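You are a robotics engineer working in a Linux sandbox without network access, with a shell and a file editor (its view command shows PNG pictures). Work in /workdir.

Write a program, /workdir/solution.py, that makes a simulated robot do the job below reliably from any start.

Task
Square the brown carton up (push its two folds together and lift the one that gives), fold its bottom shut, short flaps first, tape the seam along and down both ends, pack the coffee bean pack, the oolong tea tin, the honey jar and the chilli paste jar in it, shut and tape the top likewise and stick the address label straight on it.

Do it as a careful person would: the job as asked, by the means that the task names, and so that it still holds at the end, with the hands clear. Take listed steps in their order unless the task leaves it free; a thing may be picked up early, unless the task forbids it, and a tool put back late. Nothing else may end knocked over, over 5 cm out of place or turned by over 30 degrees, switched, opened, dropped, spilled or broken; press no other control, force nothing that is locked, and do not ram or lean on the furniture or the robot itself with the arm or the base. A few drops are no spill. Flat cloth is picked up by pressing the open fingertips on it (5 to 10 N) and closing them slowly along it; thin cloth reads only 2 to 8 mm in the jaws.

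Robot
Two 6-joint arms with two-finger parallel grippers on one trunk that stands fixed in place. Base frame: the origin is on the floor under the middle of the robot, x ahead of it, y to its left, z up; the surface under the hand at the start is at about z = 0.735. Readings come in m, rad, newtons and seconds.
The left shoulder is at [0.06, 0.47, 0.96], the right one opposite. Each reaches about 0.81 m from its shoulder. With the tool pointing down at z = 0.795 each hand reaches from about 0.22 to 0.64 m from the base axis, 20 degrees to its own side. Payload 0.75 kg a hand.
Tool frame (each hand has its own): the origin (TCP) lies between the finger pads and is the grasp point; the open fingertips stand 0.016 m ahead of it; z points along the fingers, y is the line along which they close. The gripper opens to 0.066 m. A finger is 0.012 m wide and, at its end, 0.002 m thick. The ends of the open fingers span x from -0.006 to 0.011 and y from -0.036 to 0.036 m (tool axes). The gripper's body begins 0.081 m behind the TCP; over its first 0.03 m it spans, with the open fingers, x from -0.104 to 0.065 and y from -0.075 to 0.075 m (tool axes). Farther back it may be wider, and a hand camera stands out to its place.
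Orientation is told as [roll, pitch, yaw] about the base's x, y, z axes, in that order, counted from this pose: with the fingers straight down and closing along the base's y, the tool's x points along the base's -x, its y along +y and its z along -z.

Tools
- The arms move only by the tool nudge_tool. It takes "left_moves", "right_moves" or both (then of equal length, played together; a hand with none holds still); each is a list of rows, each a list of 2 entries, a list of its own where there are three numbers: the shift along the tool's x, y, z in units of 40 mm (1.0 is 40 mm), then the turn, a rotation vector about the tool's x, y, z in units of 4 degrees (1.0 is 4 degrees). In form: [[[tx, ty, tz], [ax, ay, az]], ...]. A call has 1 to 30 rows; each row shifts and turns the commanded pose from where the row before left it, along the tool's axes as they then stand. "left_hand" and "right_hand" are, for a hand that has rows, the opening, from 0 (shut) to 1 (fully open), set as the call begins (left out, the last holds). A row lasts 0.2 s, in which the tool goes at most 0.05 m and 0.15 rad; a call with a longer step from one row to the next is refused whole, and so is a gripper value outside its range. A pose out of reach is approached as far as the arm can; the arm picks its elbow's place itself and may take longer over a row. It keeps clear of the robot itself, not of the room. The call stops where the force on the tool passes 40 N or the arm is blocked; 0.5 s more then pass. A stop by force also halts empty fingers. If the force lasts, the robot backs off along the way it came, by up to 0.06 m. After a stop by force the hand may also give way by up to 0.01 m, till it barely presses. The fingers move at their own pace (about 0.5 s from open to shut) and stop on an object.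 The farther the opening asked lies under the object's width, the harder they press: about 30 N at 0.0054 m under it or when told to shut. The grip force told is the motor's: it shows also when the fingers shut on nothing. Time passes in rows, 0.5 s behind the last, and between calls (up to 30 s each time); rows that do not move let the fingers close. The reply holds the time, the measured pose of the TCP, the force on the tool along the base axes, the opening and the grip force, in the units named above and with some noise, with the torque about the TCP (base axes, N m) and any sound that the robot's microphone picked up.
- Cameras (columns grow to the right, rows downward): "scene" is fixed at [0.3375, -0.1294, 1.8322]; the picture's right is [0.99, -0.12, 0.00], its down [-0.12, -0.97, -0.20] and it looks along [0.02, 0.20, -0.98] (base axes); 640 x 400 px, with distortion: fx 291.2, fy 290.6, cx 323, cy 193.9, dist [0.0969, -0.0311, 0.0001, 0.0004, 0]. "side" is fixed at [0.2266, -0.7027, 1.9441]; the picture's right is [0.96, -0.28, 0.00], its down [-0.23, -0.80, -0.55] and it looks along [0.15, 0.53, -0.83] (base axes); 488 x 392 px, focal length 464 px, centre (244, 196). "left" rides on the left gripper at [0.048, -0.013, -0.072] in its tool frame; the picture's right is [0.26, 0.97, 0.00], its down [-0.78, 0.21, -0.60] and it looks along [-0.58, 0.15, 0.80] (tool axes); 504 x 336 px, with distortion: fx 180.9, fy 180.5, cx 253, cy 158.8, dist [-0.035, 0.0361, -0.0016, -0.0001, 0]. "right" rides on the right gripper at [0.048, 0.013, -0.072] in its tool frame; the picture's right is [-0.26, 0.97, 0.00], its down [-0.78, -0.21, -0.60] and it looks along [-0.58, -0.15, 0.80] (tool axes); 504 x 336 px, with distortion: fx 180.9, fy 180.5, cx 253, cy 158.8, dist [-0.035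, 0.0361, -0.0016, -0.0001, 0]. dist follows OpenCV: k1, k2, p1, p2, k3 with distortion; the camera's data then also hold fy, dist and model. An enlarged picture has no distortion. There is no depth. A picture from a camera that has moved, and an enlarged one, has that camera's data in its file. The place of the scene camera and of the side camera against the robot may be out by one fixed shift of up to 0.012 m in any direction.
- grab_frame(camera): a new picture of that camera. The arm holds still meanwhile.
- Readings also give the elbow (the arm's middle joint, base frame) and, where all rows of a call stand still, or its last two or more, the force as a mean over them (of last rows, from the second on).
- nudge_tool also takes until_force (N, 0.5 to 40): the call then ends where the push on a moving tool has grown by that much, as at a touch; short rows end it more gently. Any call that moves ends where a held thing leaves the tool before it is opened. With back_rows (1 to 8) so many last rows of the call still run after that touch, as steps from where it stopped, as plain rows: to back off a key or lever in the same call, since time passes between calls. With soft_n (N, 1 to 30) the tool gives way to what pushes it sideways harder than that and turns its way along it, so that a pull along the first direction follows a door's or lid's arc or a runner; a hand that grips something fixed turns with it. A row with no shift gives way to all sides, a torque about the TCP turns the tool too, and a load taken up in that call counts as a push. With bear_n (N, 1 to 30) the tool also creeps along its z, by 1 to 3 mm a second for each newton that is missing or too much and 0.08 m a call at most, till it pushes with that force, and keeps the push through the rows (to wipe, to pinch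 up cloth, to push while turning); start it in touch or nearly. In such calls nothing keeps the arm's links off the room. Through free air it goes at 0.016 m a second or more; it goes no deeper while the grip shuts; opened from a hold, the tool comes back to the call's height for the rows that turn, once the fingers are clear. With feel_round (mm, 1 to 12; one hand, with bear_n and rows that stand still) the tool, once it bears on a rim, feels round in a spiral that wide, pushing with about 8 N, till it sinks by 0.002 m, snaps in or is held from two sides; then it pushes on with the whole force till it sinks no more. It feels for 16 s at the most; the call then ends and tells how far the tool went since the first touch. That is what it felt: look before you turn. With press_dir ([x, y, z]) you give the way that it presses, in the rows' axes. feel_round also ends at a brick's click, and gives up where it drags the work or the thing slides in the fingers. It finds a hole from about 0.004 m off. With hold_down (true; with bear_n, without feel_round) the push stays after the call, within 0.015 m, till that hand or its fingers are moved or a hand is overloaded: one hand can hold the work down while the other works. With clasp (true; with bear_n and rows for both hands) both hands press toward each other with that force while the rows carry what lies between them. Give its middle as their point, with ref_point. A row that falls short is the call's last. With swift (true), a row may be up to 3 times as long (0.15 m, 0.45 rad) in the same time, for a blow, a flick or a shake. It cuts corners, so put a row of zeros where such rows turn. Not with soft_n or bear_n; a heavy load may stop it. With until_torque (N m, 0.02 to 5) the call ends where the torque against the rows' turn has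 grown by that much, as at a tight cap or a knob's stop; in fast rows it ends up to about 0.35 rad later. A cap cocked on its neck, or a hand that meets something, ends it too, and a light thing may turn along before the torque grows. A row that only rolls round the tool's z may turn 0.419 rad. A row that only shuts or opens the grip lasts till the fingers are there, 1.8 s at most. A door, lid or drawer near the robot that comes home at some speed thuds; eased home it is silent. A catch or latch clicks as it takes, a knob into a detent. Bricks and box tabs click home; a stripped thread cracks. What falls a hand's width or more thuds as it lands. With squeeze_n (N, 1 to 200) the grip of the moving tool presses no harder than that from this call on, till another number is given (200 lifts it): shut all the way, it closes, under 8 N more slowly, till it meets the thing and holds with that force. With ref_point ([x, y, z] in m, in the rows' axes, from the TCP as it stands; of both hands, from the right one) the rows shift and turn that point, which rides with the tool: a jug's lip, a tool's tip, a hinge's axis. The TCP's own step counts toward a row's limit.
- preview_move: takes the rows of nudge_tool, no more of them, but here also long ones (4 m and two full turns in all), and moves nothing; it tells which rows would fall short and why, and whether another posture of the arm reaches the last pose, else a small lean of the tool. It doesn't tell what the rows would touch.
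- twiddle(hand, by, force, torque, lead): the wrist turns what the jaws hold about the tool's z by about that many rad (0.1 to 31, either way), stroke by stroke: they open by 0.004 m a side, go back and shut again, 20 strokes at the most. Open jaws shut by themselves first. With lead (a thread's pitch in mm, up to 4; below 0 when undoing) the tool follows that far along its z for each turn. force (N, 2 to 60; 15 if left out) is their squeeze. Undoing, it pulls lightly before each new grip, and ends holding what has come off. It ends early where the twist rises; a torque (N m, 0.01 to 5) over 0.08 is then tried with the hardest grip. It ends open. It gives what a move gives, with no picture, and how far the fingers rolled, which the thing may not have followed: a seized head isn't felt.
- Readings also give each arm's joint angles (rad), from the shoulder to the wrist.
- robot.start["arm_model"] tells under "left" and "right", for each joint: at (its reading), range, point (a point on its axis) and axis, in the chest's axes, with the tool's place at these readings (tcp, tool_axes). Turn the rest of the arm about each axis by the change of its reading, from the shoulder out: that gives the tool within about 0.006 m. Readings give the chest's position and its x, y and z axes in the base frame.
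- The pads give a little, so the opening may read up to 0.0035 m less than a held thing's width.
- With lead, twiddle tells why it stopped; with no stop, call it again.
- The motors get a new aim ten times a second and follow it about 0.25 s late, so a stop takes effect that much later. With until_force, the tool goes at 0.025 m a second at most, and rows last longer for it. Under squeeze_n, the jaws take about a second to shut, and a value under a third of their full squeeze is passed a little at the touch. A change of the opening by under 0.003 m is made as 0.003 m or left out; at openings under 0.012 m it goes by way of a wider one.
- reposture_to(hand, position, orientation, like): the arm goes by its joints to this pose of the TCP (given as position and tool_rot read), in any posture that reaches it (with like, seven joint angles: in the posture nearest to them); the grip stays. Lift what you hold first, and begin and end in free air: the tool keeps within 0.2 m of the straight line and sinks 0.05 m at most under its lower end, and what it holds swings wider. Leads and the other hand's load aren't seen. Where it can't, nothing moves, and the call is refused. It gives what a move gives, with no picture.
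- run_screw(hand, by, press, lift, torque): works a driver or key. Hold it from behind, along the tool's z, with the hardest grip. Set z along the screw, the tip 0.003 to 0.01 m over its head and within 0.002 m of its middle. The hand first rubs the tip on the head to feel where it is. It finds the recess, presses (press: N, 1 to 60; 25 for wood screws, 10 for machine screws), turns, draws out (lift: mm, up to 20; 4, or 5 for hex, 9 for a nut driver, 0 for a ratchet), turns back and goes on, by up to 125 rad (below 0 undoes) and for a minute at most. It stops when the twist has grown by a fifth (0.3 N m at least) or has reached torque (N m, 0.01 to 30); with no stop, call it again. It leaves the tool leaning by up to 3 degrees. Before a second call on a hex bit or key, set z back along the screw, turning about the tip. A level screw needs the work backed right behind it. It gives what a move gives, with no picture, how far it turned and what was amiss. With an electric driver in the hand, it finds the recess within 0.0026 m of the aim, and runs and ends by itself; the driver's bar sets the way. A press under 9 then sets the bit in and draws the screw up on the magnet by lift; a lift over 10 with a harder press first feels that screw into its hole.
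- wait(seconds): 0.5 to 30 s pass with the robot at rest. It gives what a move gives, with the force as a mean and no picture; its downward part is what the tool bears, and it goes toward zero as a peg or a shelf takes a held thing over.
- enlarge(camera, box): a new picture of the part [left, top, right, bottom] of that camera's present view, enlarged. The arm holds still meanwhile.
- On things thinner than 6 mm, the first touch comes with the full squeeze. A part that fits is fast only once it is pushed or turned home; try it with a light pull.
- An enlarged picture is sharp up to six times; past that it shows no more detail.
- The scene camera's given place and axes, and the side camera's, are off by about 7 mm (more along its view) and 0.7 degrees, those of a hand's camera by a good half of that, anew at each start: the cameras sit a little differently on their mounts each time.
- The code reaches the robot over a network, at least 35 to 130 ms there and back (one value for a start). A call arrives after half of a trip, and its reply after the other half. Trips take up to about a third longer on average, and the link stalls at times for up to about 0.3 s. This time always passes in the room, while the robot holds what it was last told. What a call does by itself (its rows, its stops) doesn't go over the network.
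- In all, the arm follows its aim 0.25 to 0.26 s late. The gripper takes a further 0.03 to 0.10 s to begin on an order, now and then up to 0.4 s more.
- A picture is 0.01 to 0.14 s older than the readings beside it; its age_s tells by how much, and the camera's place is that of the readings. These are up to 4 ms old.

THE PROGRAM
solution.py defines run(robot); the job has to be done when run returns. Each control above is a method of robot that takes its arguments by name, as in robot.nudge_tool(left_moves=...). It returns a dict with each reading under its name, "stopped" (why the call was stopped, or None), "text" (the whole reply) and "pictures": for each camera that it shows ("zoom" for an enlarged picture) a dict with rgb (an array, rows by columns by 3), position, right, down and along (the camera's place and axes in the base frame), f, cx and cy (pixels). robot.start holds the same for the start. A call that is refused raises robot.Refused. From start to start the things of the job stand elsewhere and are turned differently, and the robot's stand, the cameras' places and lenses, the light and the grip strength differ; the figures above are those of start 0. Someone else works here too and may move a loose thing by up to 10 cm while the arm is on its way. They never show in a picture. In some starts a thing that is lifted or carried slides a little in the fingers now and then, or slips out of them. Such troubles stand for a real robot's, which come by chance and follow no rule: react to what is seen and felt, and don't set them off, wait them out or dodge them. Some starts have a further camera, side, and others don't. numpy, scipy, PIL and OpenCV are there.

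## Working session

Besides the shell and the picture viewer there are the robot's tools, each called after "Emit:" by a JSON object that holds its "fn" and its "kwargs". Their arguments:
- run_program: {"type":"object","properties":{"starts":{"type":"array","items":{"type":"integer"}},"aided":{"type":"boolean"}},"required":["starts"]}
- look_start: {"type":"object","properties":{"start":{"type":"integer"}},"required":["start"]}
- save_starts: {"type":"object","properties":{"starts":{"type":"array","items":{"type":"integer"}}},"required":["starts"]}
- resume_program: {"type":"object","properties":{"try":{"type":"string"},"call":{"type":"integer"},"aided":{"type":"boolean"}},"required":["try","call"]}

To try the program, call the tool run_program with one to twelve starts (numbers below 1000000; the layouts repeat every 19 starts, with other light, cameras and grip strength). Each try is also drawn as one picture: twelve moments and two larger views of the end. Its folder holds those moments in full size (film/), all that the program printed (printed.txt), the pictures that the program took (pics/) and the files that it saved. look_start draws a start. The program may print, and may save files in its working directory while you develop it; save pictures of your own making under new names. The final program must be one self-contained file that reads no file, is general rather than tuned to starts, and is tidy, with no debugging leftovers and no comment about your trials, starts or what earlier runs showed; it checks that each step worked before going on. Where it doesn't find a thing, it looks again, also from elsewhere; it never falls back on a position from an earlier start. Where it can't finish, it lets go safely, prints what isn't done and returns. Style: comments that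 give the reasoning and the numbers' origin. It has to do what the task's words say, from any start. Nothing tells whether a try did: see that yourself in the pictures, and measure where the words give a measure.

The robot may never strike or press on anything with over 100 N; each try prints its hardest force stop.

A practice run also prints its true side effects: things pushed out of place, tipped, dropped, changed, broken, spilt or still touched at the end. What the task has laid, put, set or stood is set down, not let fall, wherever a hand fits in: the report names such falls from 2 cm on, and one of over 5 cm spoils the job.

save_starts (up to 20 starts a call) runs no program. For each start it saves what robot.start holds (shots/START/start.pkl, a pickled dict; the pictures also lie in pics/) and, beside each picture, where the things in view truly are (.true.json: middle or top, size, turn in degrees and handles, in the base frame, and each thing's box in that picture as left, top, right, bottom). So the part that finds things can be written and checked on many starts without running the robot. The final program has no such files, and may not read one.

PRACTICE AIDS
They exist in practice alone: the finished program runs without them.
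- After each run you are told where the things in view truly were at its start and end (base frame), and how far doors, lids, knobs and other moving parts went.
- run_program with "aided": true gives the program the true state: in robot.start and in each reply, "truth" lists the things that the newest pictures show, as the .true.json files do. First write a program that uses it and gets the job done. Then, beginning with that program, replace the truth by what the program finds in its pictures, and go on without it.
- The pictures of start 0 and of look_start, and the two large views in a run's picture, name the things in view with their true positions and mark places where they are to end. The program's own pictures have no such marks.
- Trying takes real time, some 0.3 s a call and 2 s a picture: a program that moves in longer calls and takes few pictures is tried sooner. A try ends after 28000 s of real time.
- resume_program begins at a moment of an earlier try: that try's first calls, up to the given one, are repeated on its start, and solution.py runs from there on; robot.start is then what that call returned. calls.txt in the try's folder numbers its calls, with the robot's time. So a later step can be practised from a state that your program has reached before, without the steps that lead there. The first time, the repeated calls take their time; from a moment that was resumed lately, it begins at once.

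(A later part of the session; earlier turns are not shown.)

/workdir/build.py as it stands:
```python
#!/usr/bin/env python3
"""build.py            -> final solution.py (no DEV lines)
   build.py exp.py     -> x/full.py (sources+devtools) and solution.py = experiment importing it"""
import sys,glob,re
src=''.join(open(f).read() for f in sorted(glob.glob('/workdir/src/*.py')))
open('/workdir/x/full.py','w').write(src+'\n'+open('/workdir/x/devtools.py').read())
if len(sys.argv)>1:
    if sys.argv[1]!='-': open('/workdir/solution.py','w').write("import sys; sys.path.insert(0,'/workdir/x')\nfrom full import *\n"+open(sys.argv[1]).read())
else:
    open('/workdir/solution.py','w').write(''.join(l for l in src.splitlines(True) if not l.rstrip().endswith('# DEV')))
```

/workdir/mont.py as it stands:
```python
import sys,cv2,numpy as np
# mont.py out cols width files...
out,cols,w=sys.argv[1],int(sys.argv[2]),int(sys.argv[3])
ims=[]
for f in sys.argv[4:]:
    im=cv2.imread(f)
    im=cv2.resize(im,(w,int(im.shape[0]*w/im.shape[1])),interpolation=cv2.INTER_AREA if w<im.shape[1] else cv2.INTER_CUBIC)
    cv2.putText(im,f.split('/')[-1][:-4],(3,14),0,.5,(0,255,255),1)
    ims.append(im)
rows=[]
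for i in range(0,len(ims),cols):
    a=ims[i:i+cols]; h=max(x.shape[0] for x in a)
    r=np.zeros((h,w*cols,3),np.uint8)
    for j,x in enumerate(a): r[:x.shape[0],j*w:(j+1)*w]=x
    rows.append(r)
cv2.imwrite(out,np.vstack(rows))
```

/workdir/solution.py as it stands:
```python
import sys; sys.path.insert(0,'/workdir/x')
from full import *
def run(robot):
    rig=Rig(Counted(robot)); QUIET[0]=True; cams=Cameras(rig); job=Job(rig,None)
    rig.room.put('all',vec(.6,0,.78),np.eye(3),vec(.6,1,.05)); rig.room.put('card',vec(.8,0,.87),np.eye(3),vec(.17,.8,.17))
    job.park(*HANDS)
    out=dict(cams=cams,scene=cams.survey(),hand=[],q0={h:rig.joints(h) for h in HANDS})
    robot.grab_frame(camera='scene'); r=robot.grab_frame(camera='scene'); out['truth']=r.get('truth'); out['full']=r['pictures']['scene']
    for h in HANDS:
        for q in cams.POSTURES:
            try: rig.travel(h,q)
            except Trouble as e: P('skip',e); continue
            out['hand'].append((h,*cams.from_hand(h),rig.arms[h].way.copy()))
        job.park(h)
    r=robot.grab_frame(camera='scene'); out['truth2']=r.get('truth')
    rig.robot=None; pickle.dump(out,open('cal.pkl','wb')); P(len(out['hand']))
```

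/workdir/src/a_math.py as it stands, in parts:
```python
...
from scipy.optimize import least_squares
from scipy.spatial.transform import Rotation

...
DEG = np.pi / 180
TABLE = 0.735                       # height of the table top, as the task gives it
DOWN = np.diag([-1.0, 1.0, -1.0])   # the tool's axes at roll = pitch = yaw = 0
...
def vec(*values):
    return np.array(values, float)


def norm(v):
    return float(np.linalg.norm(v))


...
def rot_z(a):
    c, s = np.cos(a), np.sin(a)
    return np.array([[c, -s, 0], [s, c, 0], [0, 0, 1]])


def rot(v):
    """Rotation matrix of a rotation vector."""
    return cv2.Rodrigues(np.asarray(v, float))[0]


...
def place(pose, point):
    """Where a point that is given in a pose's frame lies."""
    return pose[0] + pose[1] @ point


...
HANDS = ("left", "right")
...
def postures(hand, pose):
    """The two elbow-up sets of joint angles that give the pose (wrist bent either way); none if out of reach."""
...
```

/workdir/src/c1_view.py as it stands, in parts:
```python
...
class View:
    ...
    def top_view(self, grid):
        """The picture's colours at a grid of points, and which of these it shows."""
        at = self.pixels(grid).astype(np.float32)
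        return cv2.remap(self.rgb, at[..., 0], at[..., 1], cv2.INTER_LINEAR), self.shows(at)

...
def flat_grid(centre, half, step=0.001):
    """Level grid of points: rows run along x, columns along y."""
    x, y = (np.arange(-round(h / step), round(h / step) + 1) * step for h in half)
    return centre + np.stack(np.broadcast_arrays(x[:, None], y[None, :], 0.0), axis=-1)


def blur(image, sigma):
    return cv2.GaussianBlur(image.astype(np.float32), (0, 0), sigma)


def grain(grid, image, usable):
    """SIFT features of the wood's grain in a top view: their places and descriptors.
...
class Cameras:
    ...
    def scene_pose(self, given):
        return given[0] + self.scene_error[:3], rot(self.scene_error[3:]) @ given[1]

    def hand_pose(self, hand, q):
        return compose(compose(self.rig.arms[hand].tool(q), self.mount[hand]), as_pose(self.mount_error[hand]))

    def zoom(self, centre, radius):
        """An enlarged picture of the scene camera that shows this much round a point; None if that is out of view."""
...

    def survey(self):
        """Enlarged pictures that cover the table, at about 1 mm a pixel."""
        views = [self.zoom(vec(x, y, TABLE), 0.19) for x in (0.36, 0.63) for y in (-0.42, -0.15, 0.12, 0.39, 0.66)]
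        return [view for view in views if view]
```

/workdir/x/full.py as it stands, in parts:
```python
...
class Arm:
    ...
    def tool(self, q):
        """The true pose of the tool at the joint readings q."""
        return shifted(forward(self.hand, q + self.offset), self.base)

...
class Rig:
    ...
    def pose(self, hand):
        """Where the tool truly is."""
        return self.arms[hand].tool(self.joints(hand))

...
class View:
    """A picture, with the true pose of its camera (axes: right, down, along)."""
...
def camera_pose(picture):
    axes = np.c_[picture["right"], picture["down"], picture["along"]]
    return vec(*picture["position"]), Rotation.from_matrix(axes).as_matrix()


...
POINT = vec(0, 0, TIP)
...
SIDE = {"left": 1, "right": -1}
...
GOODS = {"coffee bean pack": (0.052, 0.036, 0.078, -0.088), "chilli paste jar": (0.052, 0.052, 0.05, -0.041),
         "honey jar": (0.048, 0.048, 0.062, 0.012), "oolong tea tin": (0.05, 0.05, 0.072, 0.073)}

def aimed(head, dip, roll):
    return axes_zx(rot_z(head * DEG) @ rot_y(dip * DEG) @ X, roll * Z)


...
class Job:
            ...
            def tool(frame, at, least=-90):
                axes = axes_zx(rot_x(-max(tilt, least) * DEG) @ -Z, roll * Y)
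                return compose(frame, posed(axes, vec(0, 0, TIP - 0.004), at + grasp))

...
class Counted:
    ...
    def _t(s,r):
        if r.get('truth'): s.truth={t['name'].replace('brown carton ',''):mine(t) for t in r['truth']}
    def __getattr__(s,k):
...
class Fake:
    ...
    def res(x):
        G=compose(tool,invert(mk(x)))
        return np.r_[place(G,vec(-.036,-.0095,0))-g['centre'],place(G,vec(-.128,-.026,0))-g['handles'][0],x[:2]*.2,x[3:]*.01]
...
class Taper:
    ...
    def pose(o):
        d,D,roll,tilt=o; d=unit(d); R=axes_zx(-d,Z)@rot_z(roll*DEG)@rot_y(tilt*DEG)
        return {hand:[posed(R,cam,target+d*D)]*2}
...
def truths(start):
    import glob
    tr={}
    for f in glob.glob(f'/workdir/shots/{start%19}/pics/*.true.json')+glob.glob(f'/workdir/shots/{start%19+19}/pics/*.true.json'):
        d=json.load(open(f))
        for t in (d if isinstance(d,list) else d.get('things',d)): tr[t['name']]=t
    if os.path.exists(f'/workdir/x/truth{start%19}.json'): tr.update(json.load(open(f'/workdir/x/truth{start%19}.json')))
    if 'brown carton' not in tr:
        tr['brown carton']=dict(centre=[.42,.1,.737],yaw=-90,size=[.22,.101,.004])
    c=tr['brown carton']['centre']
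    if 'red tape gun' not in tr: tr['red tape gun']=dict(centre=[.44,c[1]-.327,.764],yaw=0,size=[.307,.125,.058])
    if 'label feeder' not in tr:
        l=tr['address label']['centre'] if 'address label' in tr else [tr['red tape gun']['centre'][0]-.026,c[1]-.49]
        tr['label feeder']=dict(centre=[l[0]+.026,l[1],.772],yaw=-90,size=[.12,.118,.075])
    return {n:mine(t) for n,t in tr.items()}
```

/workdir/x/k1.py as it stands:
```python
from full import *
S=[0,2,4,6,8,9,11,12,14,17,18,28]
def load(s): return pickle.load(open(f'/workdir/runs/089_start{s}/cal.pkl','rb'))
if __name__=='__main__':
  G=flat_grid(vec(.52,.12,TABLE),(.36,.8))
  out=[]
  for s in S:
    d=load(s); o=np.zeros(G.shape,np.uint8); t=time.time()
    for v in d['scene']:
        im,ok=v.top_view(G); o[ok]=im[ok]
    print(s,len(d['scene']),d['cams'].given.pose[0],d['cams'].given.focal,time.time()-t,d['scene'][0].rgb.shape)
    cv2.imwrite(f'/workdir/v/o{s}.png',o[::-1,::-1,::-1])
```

View /workdir/v/m.png

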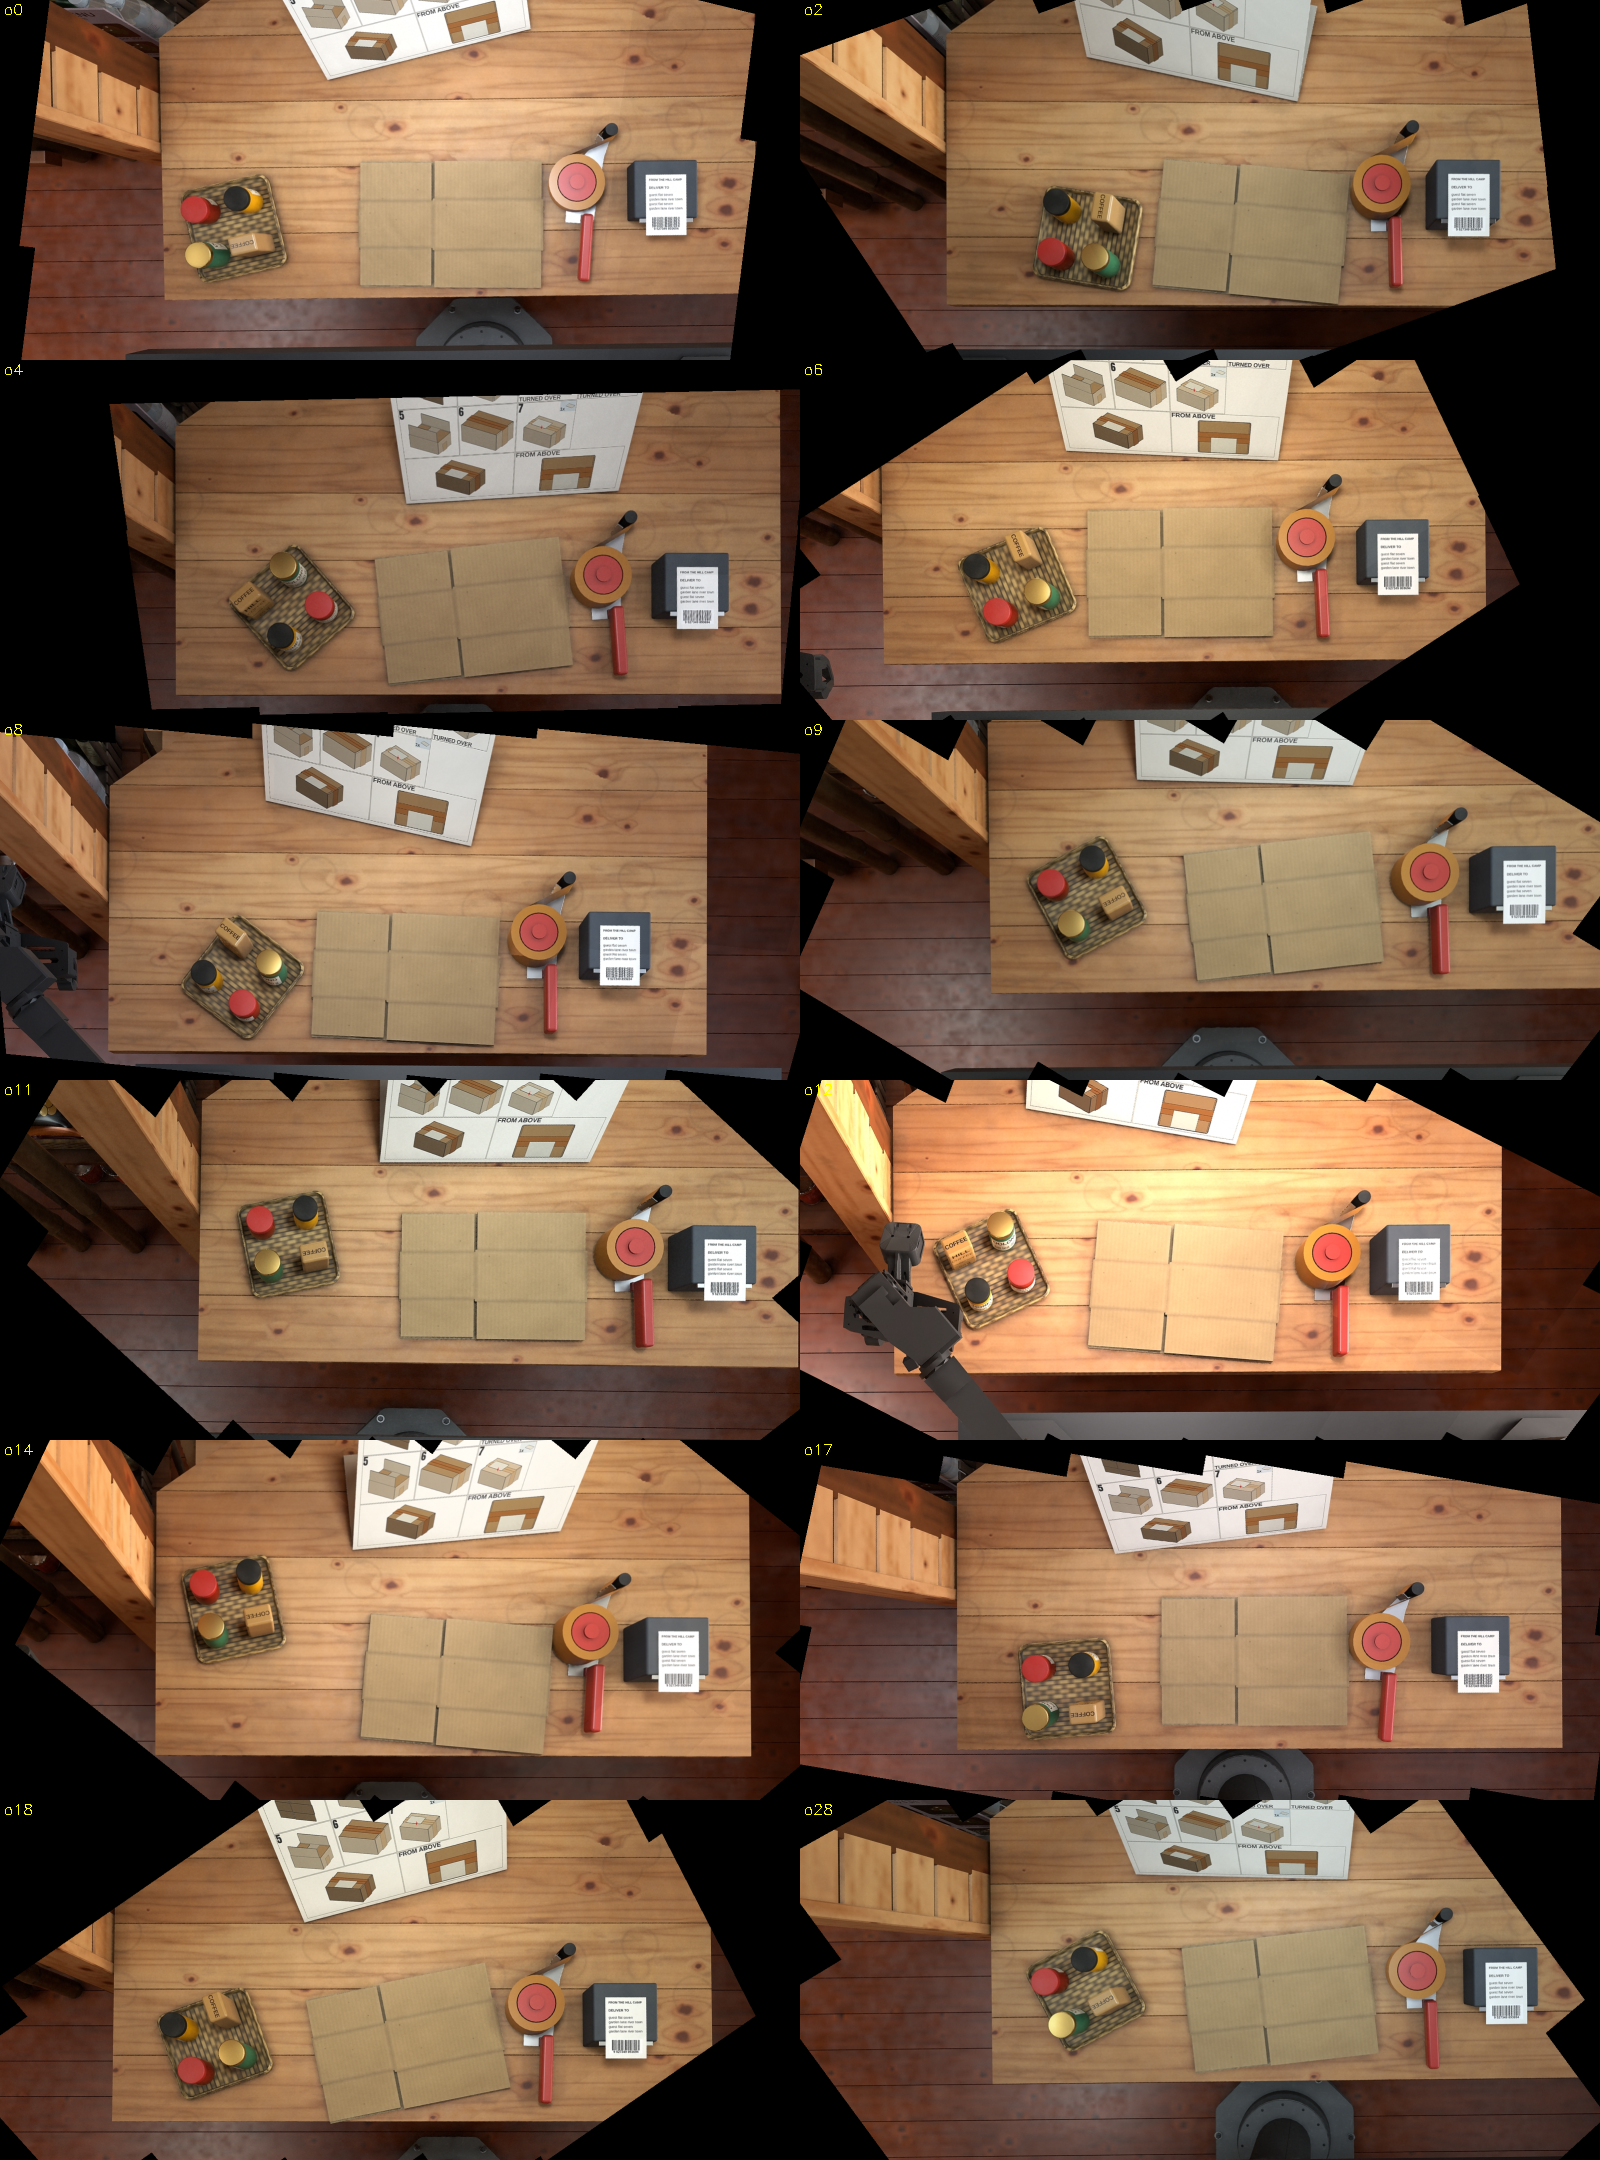

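```bash
cd /workdir && python3 - <<'E'
s=open('src/c1_view.py').read()
s=s.replace('''    def survey(self):
        """Enlarged pictures that cover the table, at about 1 mm a pixel."""
        views = [self.zoom(vec(x, y, TABLE), 0.19) for x in (0.36, 0.63) for y in (-0.42, -0.15, 0.12, 0.39, 0.66)]
        return [view for view in views if view]''','''    def survey(self):
        """Enlarged pictures that cover the table, at about 1 mm a pixel."""
        views = [self.zoom(vec(x, y, TABLE), 0.19) for x in (0.36, 0.63) for y in (-0.42, -0.15, 0.12, 0.39, 0.66)]
        return [view for view in views if view]

    @staticmethod
    def matches(view, marks):
        """Spots of the grain that a hand's picture shares with the scene camera's `marks`: (directions from the hand's
        camera in its own axes, places among the marks); None if there are too few that agree."""
        grid = flat_grid(vec(*view.pose[0][:2], TABLE), (0.45, 0.45))
        image, shown = view.top_view(grid)
        here, descriptors = grain(grid, image, shown & (np.linalg.norm(grid - view.pose[0], axis=-1) < 0.55) & (image[..., 0] > 60))
        if len(here) < 20:
            return None
        near = cdist(here, marks[0]) < 0.1      # offsets of 5 degrees misplace a spot by up to that much
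        pairs = np.array([(m[0].queryIdx, m[0].trainIdx) for m in cv2.BFMatcher().knnMatch(
            descriptors, marks[1], 2, near.astype(np.uint8)) if len(m) == 2 and m[0].distance < 0.8 * m[1].distance])
        if len(pairs) < 15:
            return None
        agree = cv2.findHomography(here[pairs[:, 0], :2] * 1000, marks[0][pairs[:, 1], :2] * 1000, cv2.RANSAC, 2.0)[1].ravel() > 0
        if agree.sum() < 15:
            return None
        pairs = pairs[agree][np.linspace(0, agree.sum() - 1, min(agree.sum(), 30)).astype(int)]
        rays = (here[pairs[:, 0]] - view.pose[0]) @ view.pose[1]
        return rays / np.linalg.norm(rays, axis=1, keepdims=True), marks[0][pairs[:, 1]]

    def fit(self, sights):
        """Sets all errors so that the hands' cameras and the scene camera agree on the spots; returns what is left (rad).

        Each sight is (hand, joint readings, the joints' last ways, matches). The unknowns are counted in units of
        their spread: the task's figures for cameras and joints, 4 mm for a shoulder's place, 0.1 degrees of backlash."""
        spread = np.r_[[0.01] * 3, [0.012] * 3, np.tile(np.repeat([0.06, 0.004, 0.007, 0.004, 0.002], [6, 3, 3, 3, 6]), 2)]

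        def misfit(units):
            errors = units * spread
            self.scene_error, backlash = errors[:6], {}
            for hand, own in zip(HANDS, errors[6:].reshape(2, -1)):
                arm = self.rig.arms[hand]
                arm.offset, self.mount_error[hand], arm.base, backlash[hand] = np.split(own, [6, 12, 15])
            scene, turn, out = self.scene_pose(self.given.pose)[0], rot(errors[3:6]), []
            for hand, q, way, (rays, spots) in sights:
                lines = (spots - self.given.pose[0]) @ turn.T
                at, axes = self.hand_pose(hand, q + backlash[hand] * way)
                seen = (scene + lines * (TABLE - scene[2]) / lines[:, 2:] - at) @ axes
                out.append(seen / np.linalg.norm(seen, axis=1, keepdims=True) - rays)
            return np.concatenate(out)

        best = least_squares(lambda units: np.r_[misfit(units).ravel() * 400, units], 0 * spread, loss="soft_l1", max_nfev=30)
        return float(np.median(np.linalg.norm(misfit(best.x), axis=1)))''')
s=s.replace('''def blur(image, sigma):''','''def mosaic(views, grid):
    """A top view pieced together from several pictures, and where there is any."""
    image, shown = np.zeros(grid.shape, np.uint8), np.zeros(grid.shape[:2], bool)
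    for view in views:
        part, has = view.top_view(grid)
        image[has] = part[has]
        shown |= has
    return image, shown


def blur(image, sigma):''')
open('src/c1_view.py','w').write(s)
s=open('src/a_math.py').read()
s=s.replace("from scipy.spatial.transform","from scipy.spatial.distance import cdist\nfrom scipy.spatial.transform")
open('src/a_math.py','w').write(s)
E
./build.py - && cat > x/k2.py <<'E'
from k1 import *
G=flat_grid(vec(.52,.12,TABLE),(.36,.8))
def usable(s,d,ok):
    T={t['name']:t for t in d['truth']}; T={**truths(s),**T}; ok=ok.copy()
    def cut(c,sx,sy,yaw):
        L=(G-vec(*c))@rot_z(yaw*DEG); ok[(abs(L[...,0])<sx/2)&(abs(L[...,1])<sy/2)]=False
    fx,fy=T['address label']['centre'][0]+.026,T['address label']['centre'][1]
    c=T['brown carton'];cut(vec(*c['centre'])+rot_z(c['yaw']*DEG)@vec(.075,0,0),.41,.29,c['yaw'])
    cut(np.mean([T[k]['centre'] for k in T if 'jar' in k or 'tin' in k or 'pack' in k],0),.25,.25,T['honey jar']['yaw'])
    cut(vec(fx+.01,fy,0),.2,.2,0);cut(vec(fx+.05,fy+.16,0),.26,.16,0);cut(vec(fx-.09,fy+.14,0),.15,.06,0)
    ok&=(G[...,0]>fx-.17)&(G[...,1]>fy-.15)&(G[...,1]<fy+1.0)&~((G[...,0]>fx+.21)&(G[...,1]>fy+.1)&(G[...,1]<fy+.8))
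    return ok
def tips(c):
    "for test postures: scene-camera-given table point in line with the fingertip"
    out=[]
    for h,sd in SIDE.items():
        for p,R in [(vec(.4,.1*sd,.75),DOWN),(vec(.45,.12*sd,.9),aimed(-90*sd,45,1)),(vec(.35,.12*sd,.8),aimed(0,40,-1)),(vec(.45,.4*sd,.8),DOWN)]:
            q=max(postures(h,(p,R)),key=slack); P_=place(c.rig.arms[h].tool(q),POINT)
            C,Rc=c.scene_pose(c.given.pose); d=c.given.pose[1]@Rc.T@(P_-C)
            g=c.given.pose[0]+d*(P_[2]-c.given.pose[0][2])/d[2]; out.append(g)
    return np.array(out)
if __name__=='__main__':
  for s in [int(a) for a in sys.argv[1:]] or S:
    d=load(s); c=d['cams']; t=time.time(); im,ok=mosaic(d['scene'],G); res={}
    for name,m in (('mask',usable(s,d,ok)),('all',ok)):
        marks=grain(G,im,m); t1=time.time()
        M=[(h,q,w,c.matches(v,marks)) for h,v,q,w in d['hand']]; t2=time.time()
        sights=[x for x in M if x[3] is not None]
        e=c.fit(sights); t3=time.time(); res[name]=tips(c)
        print(s,name,len(marks[0]),[0 if x[3] is None else len(x[3][0]) for x in M],'res px',round(e*181,2),'t',round(t2-t1,1),round(t3-t2,1),'scene',np.round(c.scene_error[:3]*1e3),np.round(c.scene_error[3:]/DEG,1))
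        if name=='mask': pickle.dump((c,sights),open(f'/workdir/x/cal_{s}.pkl','wb'))
    print('   mask-all mm',np.round(np.abs(res['mask']-res['all']).max(0)*1e3,1),flush=True)
E
cd x && (python3 k2.py 0 2 4 6 8 9 > /tmp/a.txt & python3 k2.py 11 12 14 17 18 28 > /tmp/b.txt; wait; cat /tmp/a.txt /tmp/b.txt)
```

```text
0 mask 2298 [0, 18, 0, 0, 17, 30, 0, 26, 0, 0, 0, 0, 0, 30, 0, 0, 19, 30, 30, 0, 30, 20, 15, 21] res px 0.35 t 11.1 1.7 scene [  2. -16.  19.] [ 0.6  0.7 -0.1]
0 all 8684 [17, 30, 0, 30, 30, 30, 19, 25, 22, 0, 0, 0, 20, 30, 18, 30, 30, 30, 30, 0, 30, 30, 28, 30] res px 1.22 t 13.4 8.4 scene [ 38. -51. -26.] [3.1 2.6 0.3]
   mask-all mm [ 4.7 21.5 24.8]
2 mask 2094 [26, 23, 30, 28, 30, 30, 30, 26, 0, 16, 0, 30, 0, 24, 0, 0, 21, 30, 30, 0, 30, 30, 0, 22] res px 0.37 t 13.6 2.3 scene [ 4. -3. -9.] [-0.9  0.3  0.5]
2 all 8285 [30, 30, 30, 30, 30, 30, 30, 24, 30, 30, 0, 30, 22, 30, 30, 30, 30, 30, 30, 0, 30, 30, 0, 30] res px 1.29 t 13.3 3.4 scene [  4. -35. -45.] [ 1.7 -0.2  1.2]
   mask-all mm [20.5 21.5 28.9]
4 mask 2315 [30, 30, 30, 30, 30, 30, 30, 30, 28, 30, 21, 25, 17, 30, 30, 21, 30, 30, 30, 22, 30, 30, 30, 19] res px 0.86 t 11.7 1.8 scene [ -9.  -1. -26.] [-0.4 -1.3 -0.2]
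4 all 9260 [30, 30, 30, 30, 30, 30, 30, 30, 30, 30, 30, 30, 30, 30, 30, 30, 30, 30, 30, 15, 30, 30, 16, 30] res px 0.96 t 9.4 10.8 scene [ 16. -29. -30.] [ 1.1 -0.3  0.7]
   mask-all mm [5.  9.9 9.7]
6 mask 1947 [16, 0, 29, 0, 29, 30, 30, 0, 30, 20, 0, 0, 24, 0, 0, 0, 17, 30, 17, 16, 30, 30, 15, 0] res px 0.33 t 10.8 2.6 scene [ 0.  8. -8.] [-0.6  0.2 -1.3]
6 all 9260 [23, 30, 30, 23, 30, 30, 30, 28, 30, 30, 16, 30, 30, 30, 30, 0, 30, 30, 23, 26, 30, 30, 27, 30] res px 1.54 t 12.2 10.0 scene [ 14. -44. -18.] [ 1.7  1.3 -2.2]
   mask-all mm [14.4 13.4 24. ]
8 mask 2158 [0, 30, 30, 16, 30, 30, 30, 25, 30, 30, 16, 23, 26, 30, 30, 15, 30, 30, 30, 0, 30, 30, 0, 30] res px 0.34 t 12.4 12.9 scene [-6.  6.  2.] [-0.6 -0.6 -0.2]
8 all 9420 [16, 30, 30, 30, 30, 30, 30, 29, 30, 30, 21, 30, 30, 30, 30, 29, 30, 30, 30, 23, 30, 30, 19, 30] res px 0.78 t 13.4 7.3 scene [ 3. 11.  5.] [-0.8 -0.2 -0.1]
   mask-all mm [1.5 2.5 4.3]
9 mask 1438 [17, 0, 0, 28, 24, 30, 30, 15, 0, 0, 0, 20, 0, 0, 0, 0, 0, 26, 0, 0, 18, 16, 0, 0] res px 0.36 t 12.7 2.2 scene [  1.  11. -10.] [ 0.1  1.  -0.1]
9 all 8047 [25, 30, 28, 30, 30, 30, 30, 19, 30, 30, 23, 30, 0, 21, 0, 18, 17, 30, 30, 0, 30, 24, 15, 30] res px 0.86 t 12.6 4.1 scene [ 25.  -6. -15.] [1.4 2.2 0.9]
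   mask-all mm [ 7.5 17.2 11.4]
11 mask 2320 [19, 22, 15, 22, 30, 30, 30, 21, 0, 0, 0, 30, 0, 0, 0, 15, 17, 30, 30, 0, 30, 26, 0, 0] res px 0.36 t 10.5 2.2 scene [-18.  -2.   4.] [ 1.  -1.1  0.8]
11 all 11609 [30, 30, 30, 30, 30, 30, 30, 30, 30, 30, 17, 30, 16, 30, 21, 30, 30, 30, 30, 0, 30, 30, 18, 30] res px 1.06 t 13.3 8.2 scene [ 23. -22.  12.] [2.2 1.2 2. ]
   mask-all mm [ 5.8 14.  10.7]
12 mask 1479 [0, 0, 30, 19, 19, 30, 25, 21, 20, 30, 18, 0, 15, 29, 0, 16, 0, 30, 26, 0, 30, 30, 0, 15] res px 0.36 t 11.6 4.3 scene [-14.  -3. -14.] [0.6 0.5 0.2]
12 all 6330 [24, 23, 30, 30, 29, 30, 30, 30, 30, 30, 0, 22, 30, 30, 30, 16, 30, 30, 30, 16, 30, 30, 30, 30] res px 0.46 t 11.9 1.8 scene [-19.  -1.  -8.] [0.5 0.3 0.2]
   mask-all mm [1.  1.1 1. ]
14 mask 1682 [29, 30, 30, 29, 30, 30, 26, 30, 18, 24, 15, 30, 23, 17, 20, 20, 23, 30, 30, 23, 30, 30, 25, 20] res px 1.43 t 11.6 13.4 scene [-118.   24.  -64.] [-1.6 -7.8 -0.8]
14 all 7507 [30, 30, 30, 30, 30, 30, 30, 30, 30, 30, 28, 30, 30, 30, 0, 20, 30, 30, 30, 17, 30, 30, 0, 30] res px 1.29 t 10.4 3.0 scene [  3. -29.  -4.] [ 1.6 -1.1  2.8]
   mask-all mm [29.7 53.9 42.6]
17 mask 1911 [0, 0, 30, 25, 30, 30, 30, 0, 0, 0, 0, 19, 0, 0, 0, 0, 30, 30, 30, 0, 30, 30, 0, 30] res px 0.29 t 10.9 2.1 scene [  0. -14. -10.] [ 0.  -0.4 -0.5]
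17 all 8694 [0, 30, 30, 30, 30, 30, 30, 30, 30, 30, 19, 30, 27, 30, 30, 30, 30, 30, 30, 19, 30, 30, 0, 30] res px 1.66 t 12.1 9.8 scene [ 22. -73. -36.] [ 3.2  0.8 -1. ]
   mask-all mm [13.5 19.6 40.4]
18 mask 1753 [0, 0, 0, 0, 29, 30, 30, 0, 0, 15, 0, 15, 15, 0, 0, 0, 19, 21, 21, 0, 30, 30, 0, 16] res px 0.41 t 11.6 5.8 scene [23.  7. -7.] [-1.   0.2  0.8]
18 all 8379 [15, 28, 29, 30, 30, 30, 30, 25, 30, 30, 30, 26, 19, 30, 23, 0, 30, 30, 30, 27, 30, 30, 22, 30] res px 1.45 t 10.7 17.4 scene [21. -6. -6.] [ 0.5 -0.9  0.1]
   mask-all mm [30.6 18.8 39.9]
28 mask 1366 [0, 0, 0, 0, 0, 30, 27, 0, 0, 0, 0, 0, 0, 0, 0, 0, 0, 0, 0, 0, 25, 0, 0, 0] res px 0.39 t 12.0 1.4 scene [ 1. -2. -3.] [ 0.5 -0.1 -0.5]
28 all 8261 [18, 30, 23, 16, 30, 30, 30, 0, 30, 22, 25, 30, 30, 21, 0, 0, 30, 28, 25, 0, 30, 22, 0, 30] res px 1.09 t 11.3 6.7 scene [  2. -33. -40.] [ 2.5  0.6 -0.7]
   mask-all mm [30.6 17.2 49.6]
```

```bash
cd /workdir/x && cat > k3.py <<'E'
from k2 import *
s=int(sys.argv[1]); d=load(s)
for i,(h,v,q,w) in enumerate(d['hand']): cv2.imwrite(f'/tmp/h{i:02d}.png',v.rgb[:,:,::-1])
E
python3 k3.py 28 && cd .. && python3 mont.py v/m.png 6 330 /tmp/h??.png
```

```text
(no output)
```

View /workdir/v/m.png

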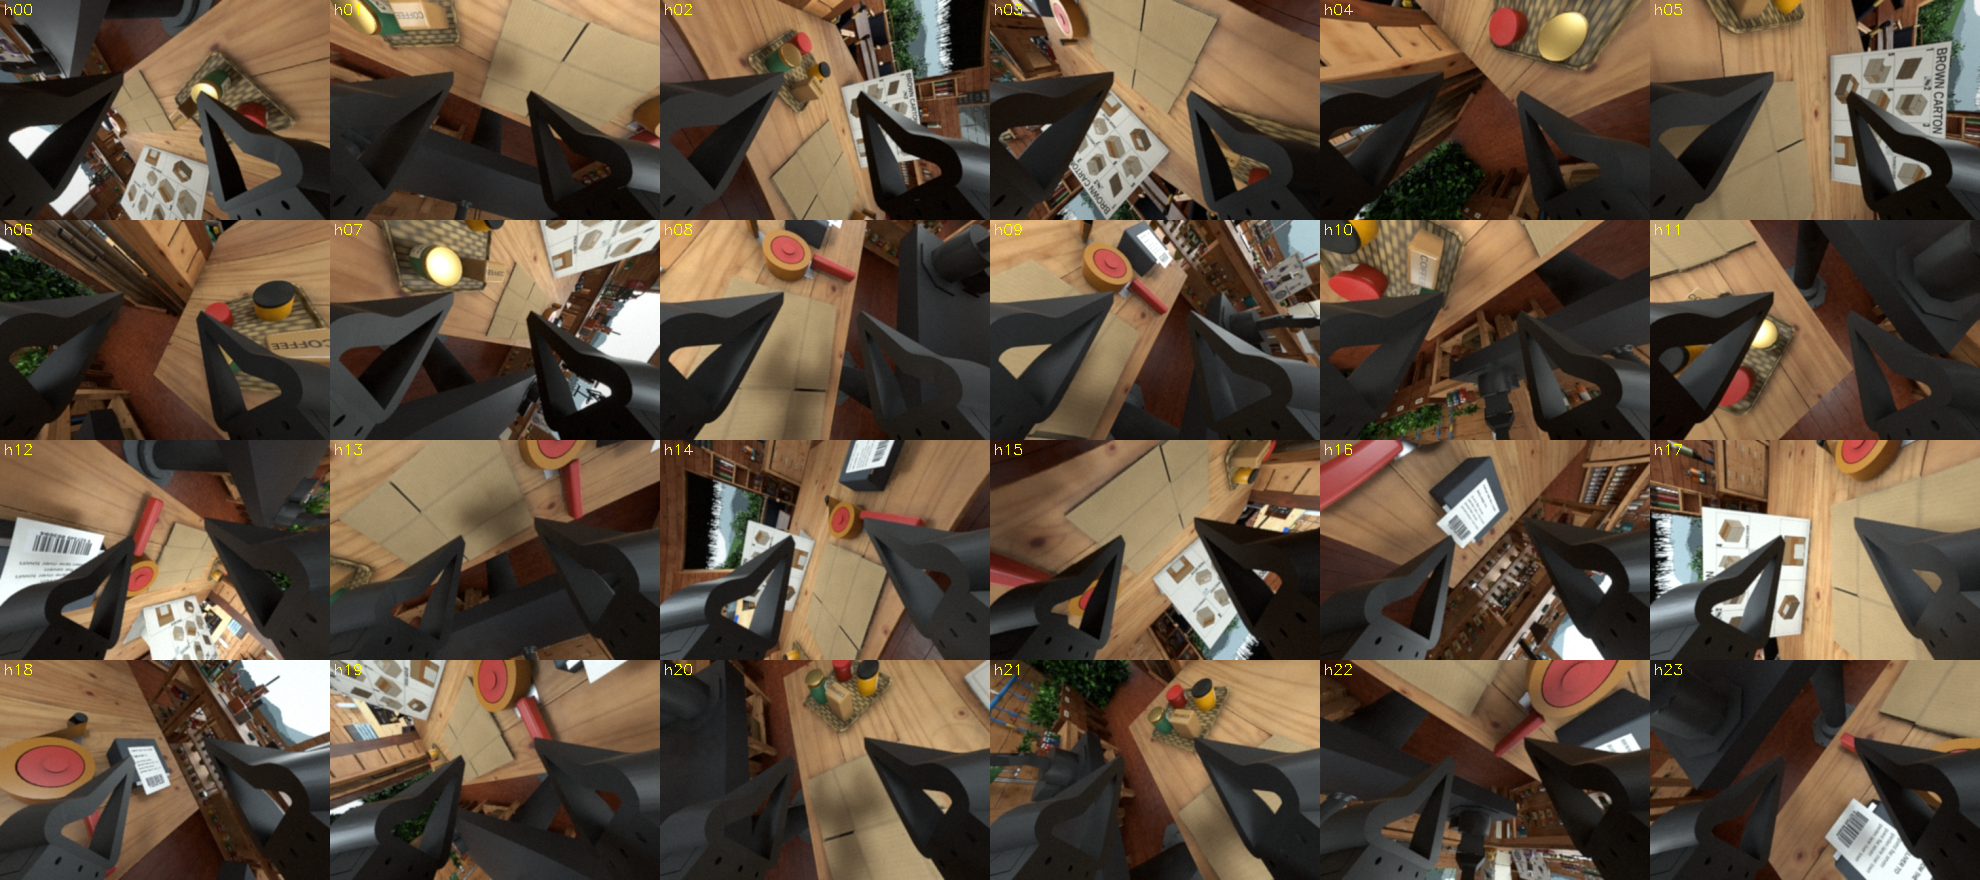

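```bash
cd /workdir/x && cat > k4.py <<'E'
from k1 import *
for s in S:
    im=cv2.imread(f'../v/o{s}.png')[:,:,::-1].astype(np.float32); f=np.log(blur(im,1.5)+8)
    a=f[...,0]-f[...,1]; b=f[...,1]-f[...,2]
    reg=(slice(230,560),slice(400,1400)); a0,b0=np.median(a[reg]),np.median(b[reg]); l=f[...,1]-np.median(f[reg][...,1])
    print(s,round(a0,2),round(b0,2),np.median(im[reg],axis=(0,1)),(im[reg][...,0]>253).mean().round(2))
    v=np.dstack([128+(a-a0)*700,128+(b-b0)*500,128+(a-a0-.8*(b-b0))*900])
    cv2.imwrite(f'/tmp/c{s}.png',np.clip(np.hstack([v[150:660,200:1500,0],v[150:660,200:1500,1],v[150:660,200:1500,2]]),0,255).astype(np.uint8))
E
python3 k4.py && cd .. && python3 mont.py v/m.png 1 1800 /tmp/c{0,4,9,12,17,28}.png
```

```text
0 0.22 0.27 [192. 155. 116.] 0.02
2 0.21 0.31 [156. 128.  91.] 0.0
4 0.25 0.3 [146. 113.  81.] 0.0
6 0.25 0.35 [187. 147.  99.] 0.01
8 0.23 0.29 [173. 138. 101.] 0.01
9 0.21 0.29 [159. 127.  90.] 0.0
11 0.21 0.3 [176. 141. 101.] 0.0
12 0.23 0.33 [254. 191. 134.] 0.52
14 0.25 0.31 [194. 153. 109.] 0.02
17 0.25 0.27 [183. 143. 105.] 0.02
18 0.24 0.35 [173. 137.  93.] 0.0
28 0.19 0.28 [157. 129.  94.] 0.0
```

View /workdir/v/m.png

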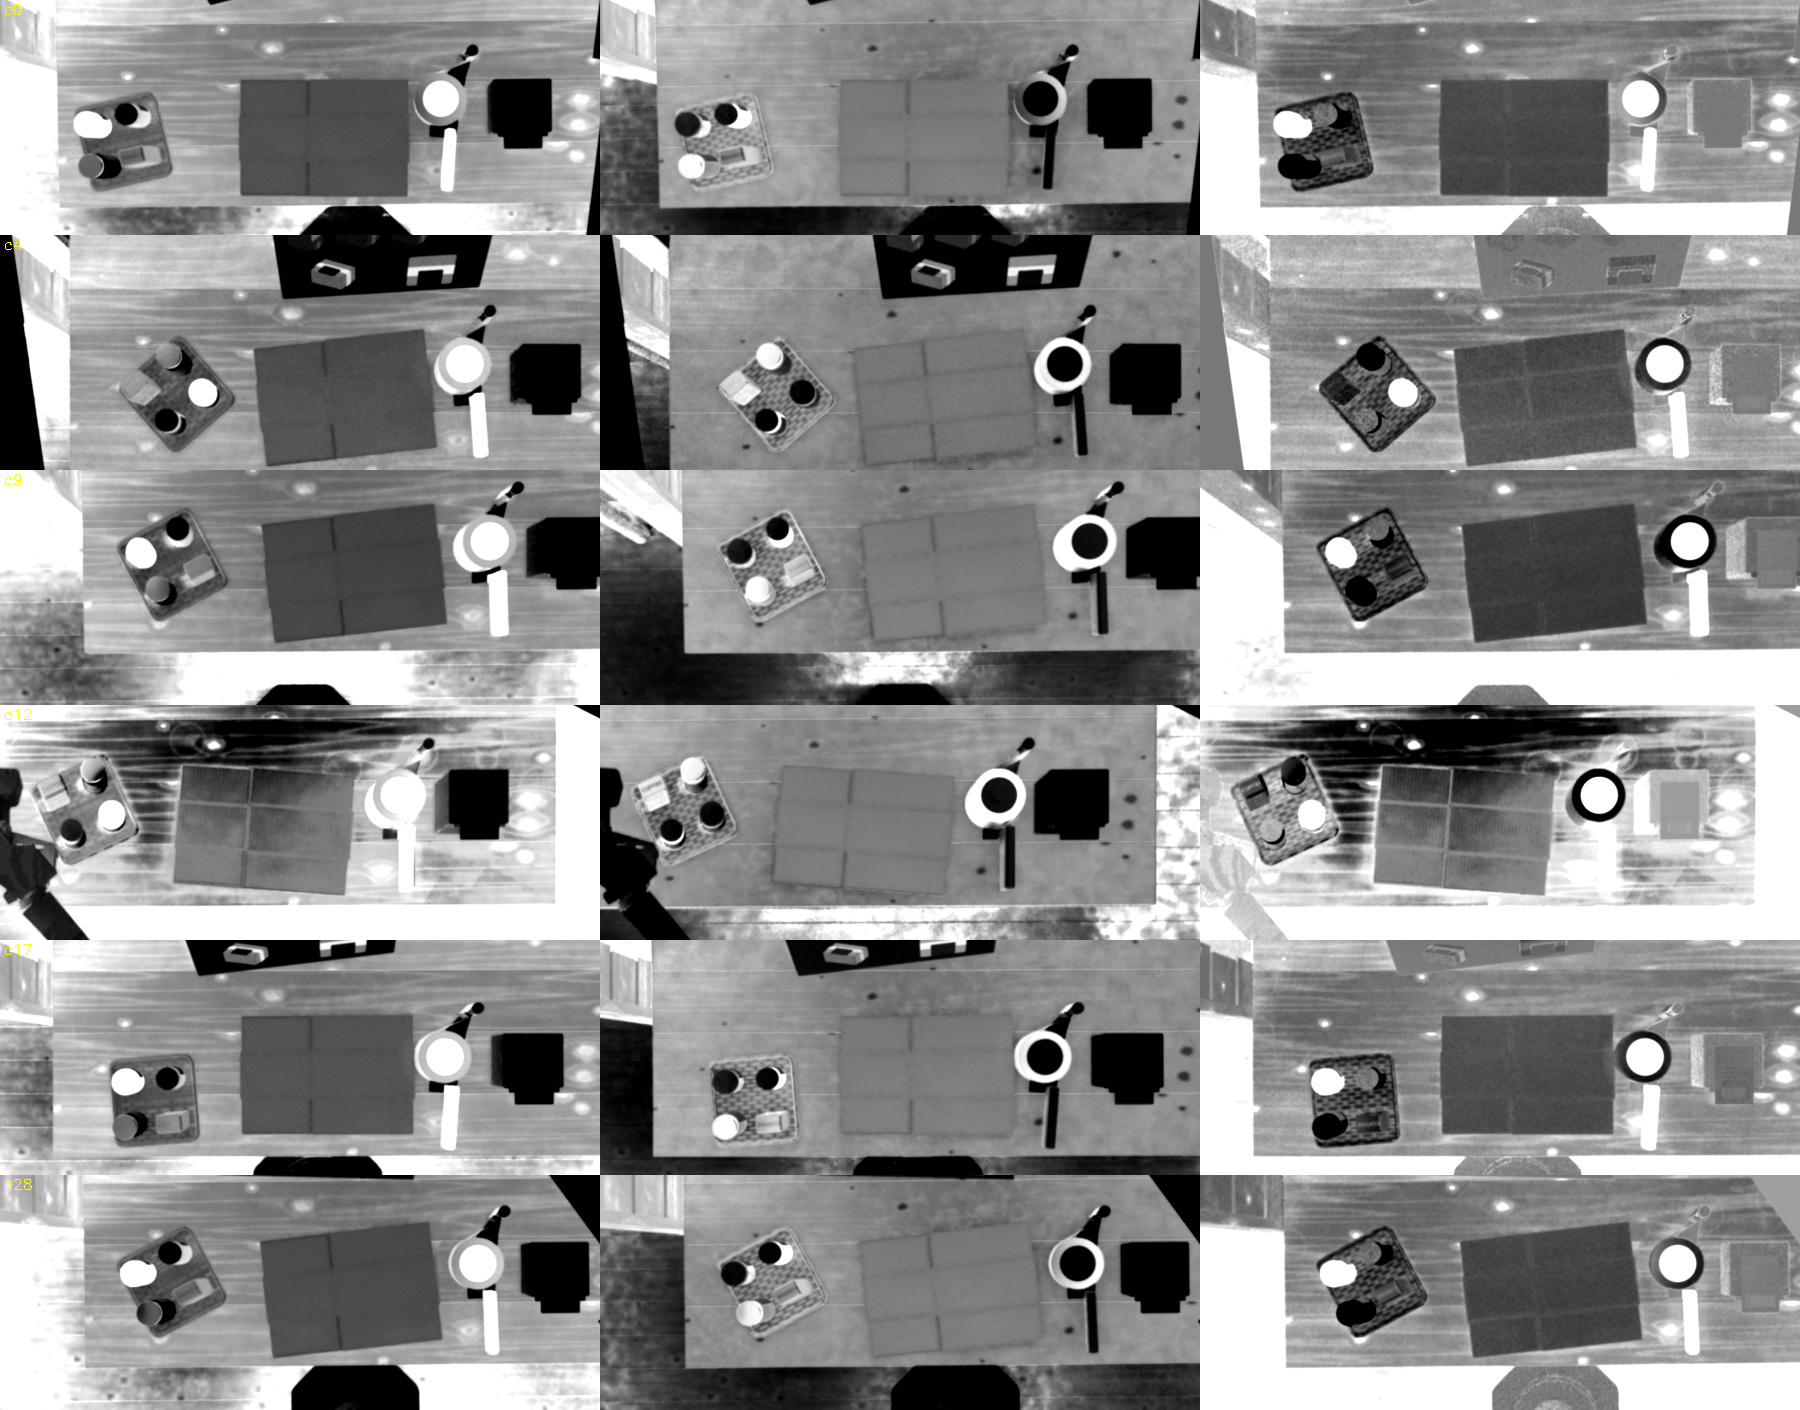

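```bash
cd /workdir/x && cat > k5.py <<'E'
from k1 import *
G=flat_grid(vec(.45,.1,TABLE),(.15,.45),.004)
o=[]
for s in range(38):
    st=pickle.load(open(f'../shots/{s}/start.pkl','rb')); p=st['pictures']['scene']; v=View(p,camera_pose(p)); im,ok=v.top_view(G)
    w=ok&(im[...,0]>im[...,2]*1.3)
    o.append(f"{s}:{(im[w][:,0]>252).mean():.2f}/{np.median(im[w][:,1]):.0f}/{'S' if 'side' in st['pictures'] else '-'}/"+'/'.join(f"{(st['pictures'][h]['rgb'][...,0]>252).mean():.2f}" for h in HANDS))
print('  '.join(o))
for s in S:
    d=load(s); T=truths(s); A={t['name']:t for t in d['truth']}; B={t['name']:t for t in d['truth2']}
    print(s,[(n,A[n]['centre'],B[n]['centre']) for n in A if n in B and 'centre' in A[n] and norm(vec(*A[n]['centre'])-B[n]['centre'])>.002], [n for n in A if 'flap' not in n and 'wall' not in n] if s==0 else '')
print(load(0)['truth'][:30])
E
python3 k5.py | cut -c1-3500
```

```text
0:0.06/175/S/0.00/0.04  1:0.00/144/S/0.00/0.06  2:0.00/119/S/0.00/0.00  3:0.00/106/S/0.00/0.00  4:0.00/126/S/0.00/0.00  5:0.00/118/S/0.00/0.02  6:0.00/144/S/0.02/0.02  7:0.00/159/S/0.01/0.00  8:0.00/167/S/0.00/0.02  9:0.00/128/S/0.00/0.00  10:0.00/150/S/0.01/0.00  11:0.00/138/S/0.00/0.00  12:0.45/186/S/0.00/0.01  13:0.00/125/S/0.00/0.00  14:0.03/157/S/0.12/0.00  15:0.00/144/S/0.01/0.00  16:0.00/146/S/0.00/0.00  17:0.00/147/S/0.06/0.07  18:0.00/146/S/0.03/0.04  19:0.00/145/S/0.03/0.05  20:0.00/140/S/0.05/0.01  21:0.02/155/S/0.02/0.00  22:0.00/154/S/0.03/0.01  23:0.00/145/S/0.05/0.00  24:0.00/123/S/0.00/0.00  25:0.00/143/S/0.02/0.00  26:0.00/135/S/0.00/0.01  27:0.00/165/S/0.00/0.00  28:0.00/131/S/0.00/0.00  29:0.00/133/S/0.00/0.06  30:0.00/126/S/0.00/0.00  31:0.00/150/S/0.00/0.00  32:0.00/135/S/0.00/0.03  33:0.00/142/S/0.03/0.00  34:0.00/130/S/0.00/0.01  35:0.00/120/S/0.03/0.00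  36:0.00/146/S/0.04/0.01  37:0.00/149/S/0.00/0.00
0 [] ['brown carton', 'coffee bean pack', 'brown carton inside', 'oolong tea tin', 'honey jar', 'chilli paste jar', 'address label']
2 [] 
4 [] 
6 [] 
8 [] 
9 [] 
11 [] 
12 [] 
14 [] 
17 [] 
18 [] 
28 [] 
[{'name': 'brown carton', 'centre': [0.418, 0.085, 0.737], 'size': [0.22, 0.101, 0.004], 'yaw': -91.0, 'tilt': 0, 'foot_top_z': [0.735, 0.738]}, {'name': 'coffee bean pack', 'centre': [0.379, 0.392, 0.779], 'size': [0.052, 0.036, 0.078], 'yaw': 102.0, 'tilt': 0, 'foot_top_z': [0.74, 0.818]}, {'name': 'brown carton inside', 'top': [0.373, 0.085, 0.813], 'size': [0.208, 0.138], 'yaw': -91.0}, {'name': 'oolong tea tin', 'centre': [0.36, 0.48, 0.776], 'size': [0.05, 0.05, 0.072], 'yaw': 102.0, 'tilt': 0, 'foot_top_z': [0.74, 0.812]}, {'name': 'honey jar', 'centre': [0.467, 0.41, 0.771], 'size': [0.048, 0.048, 0.062], 'yaw': 102.0, 'tilt': 0, 'foot_top_z': [0.74, 0.802]}, {'name': 'chilli paste jar', 'centre': [0.448, 0.498, 0.765], 'size': [0.052, 0.052, 0.05], 'yaw': 102.0, 'tilt': 0, 'foot_top_z': [0.74, 0.79]}, {'name': 'address label', 'centre': [0.444, -0.406, 0.81], 'size': [0.076, 0.114, 0.0], 'yaw': -90.0, 'tilt': 0, 'foot_top_z': [0.809, 0.811]}]
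```

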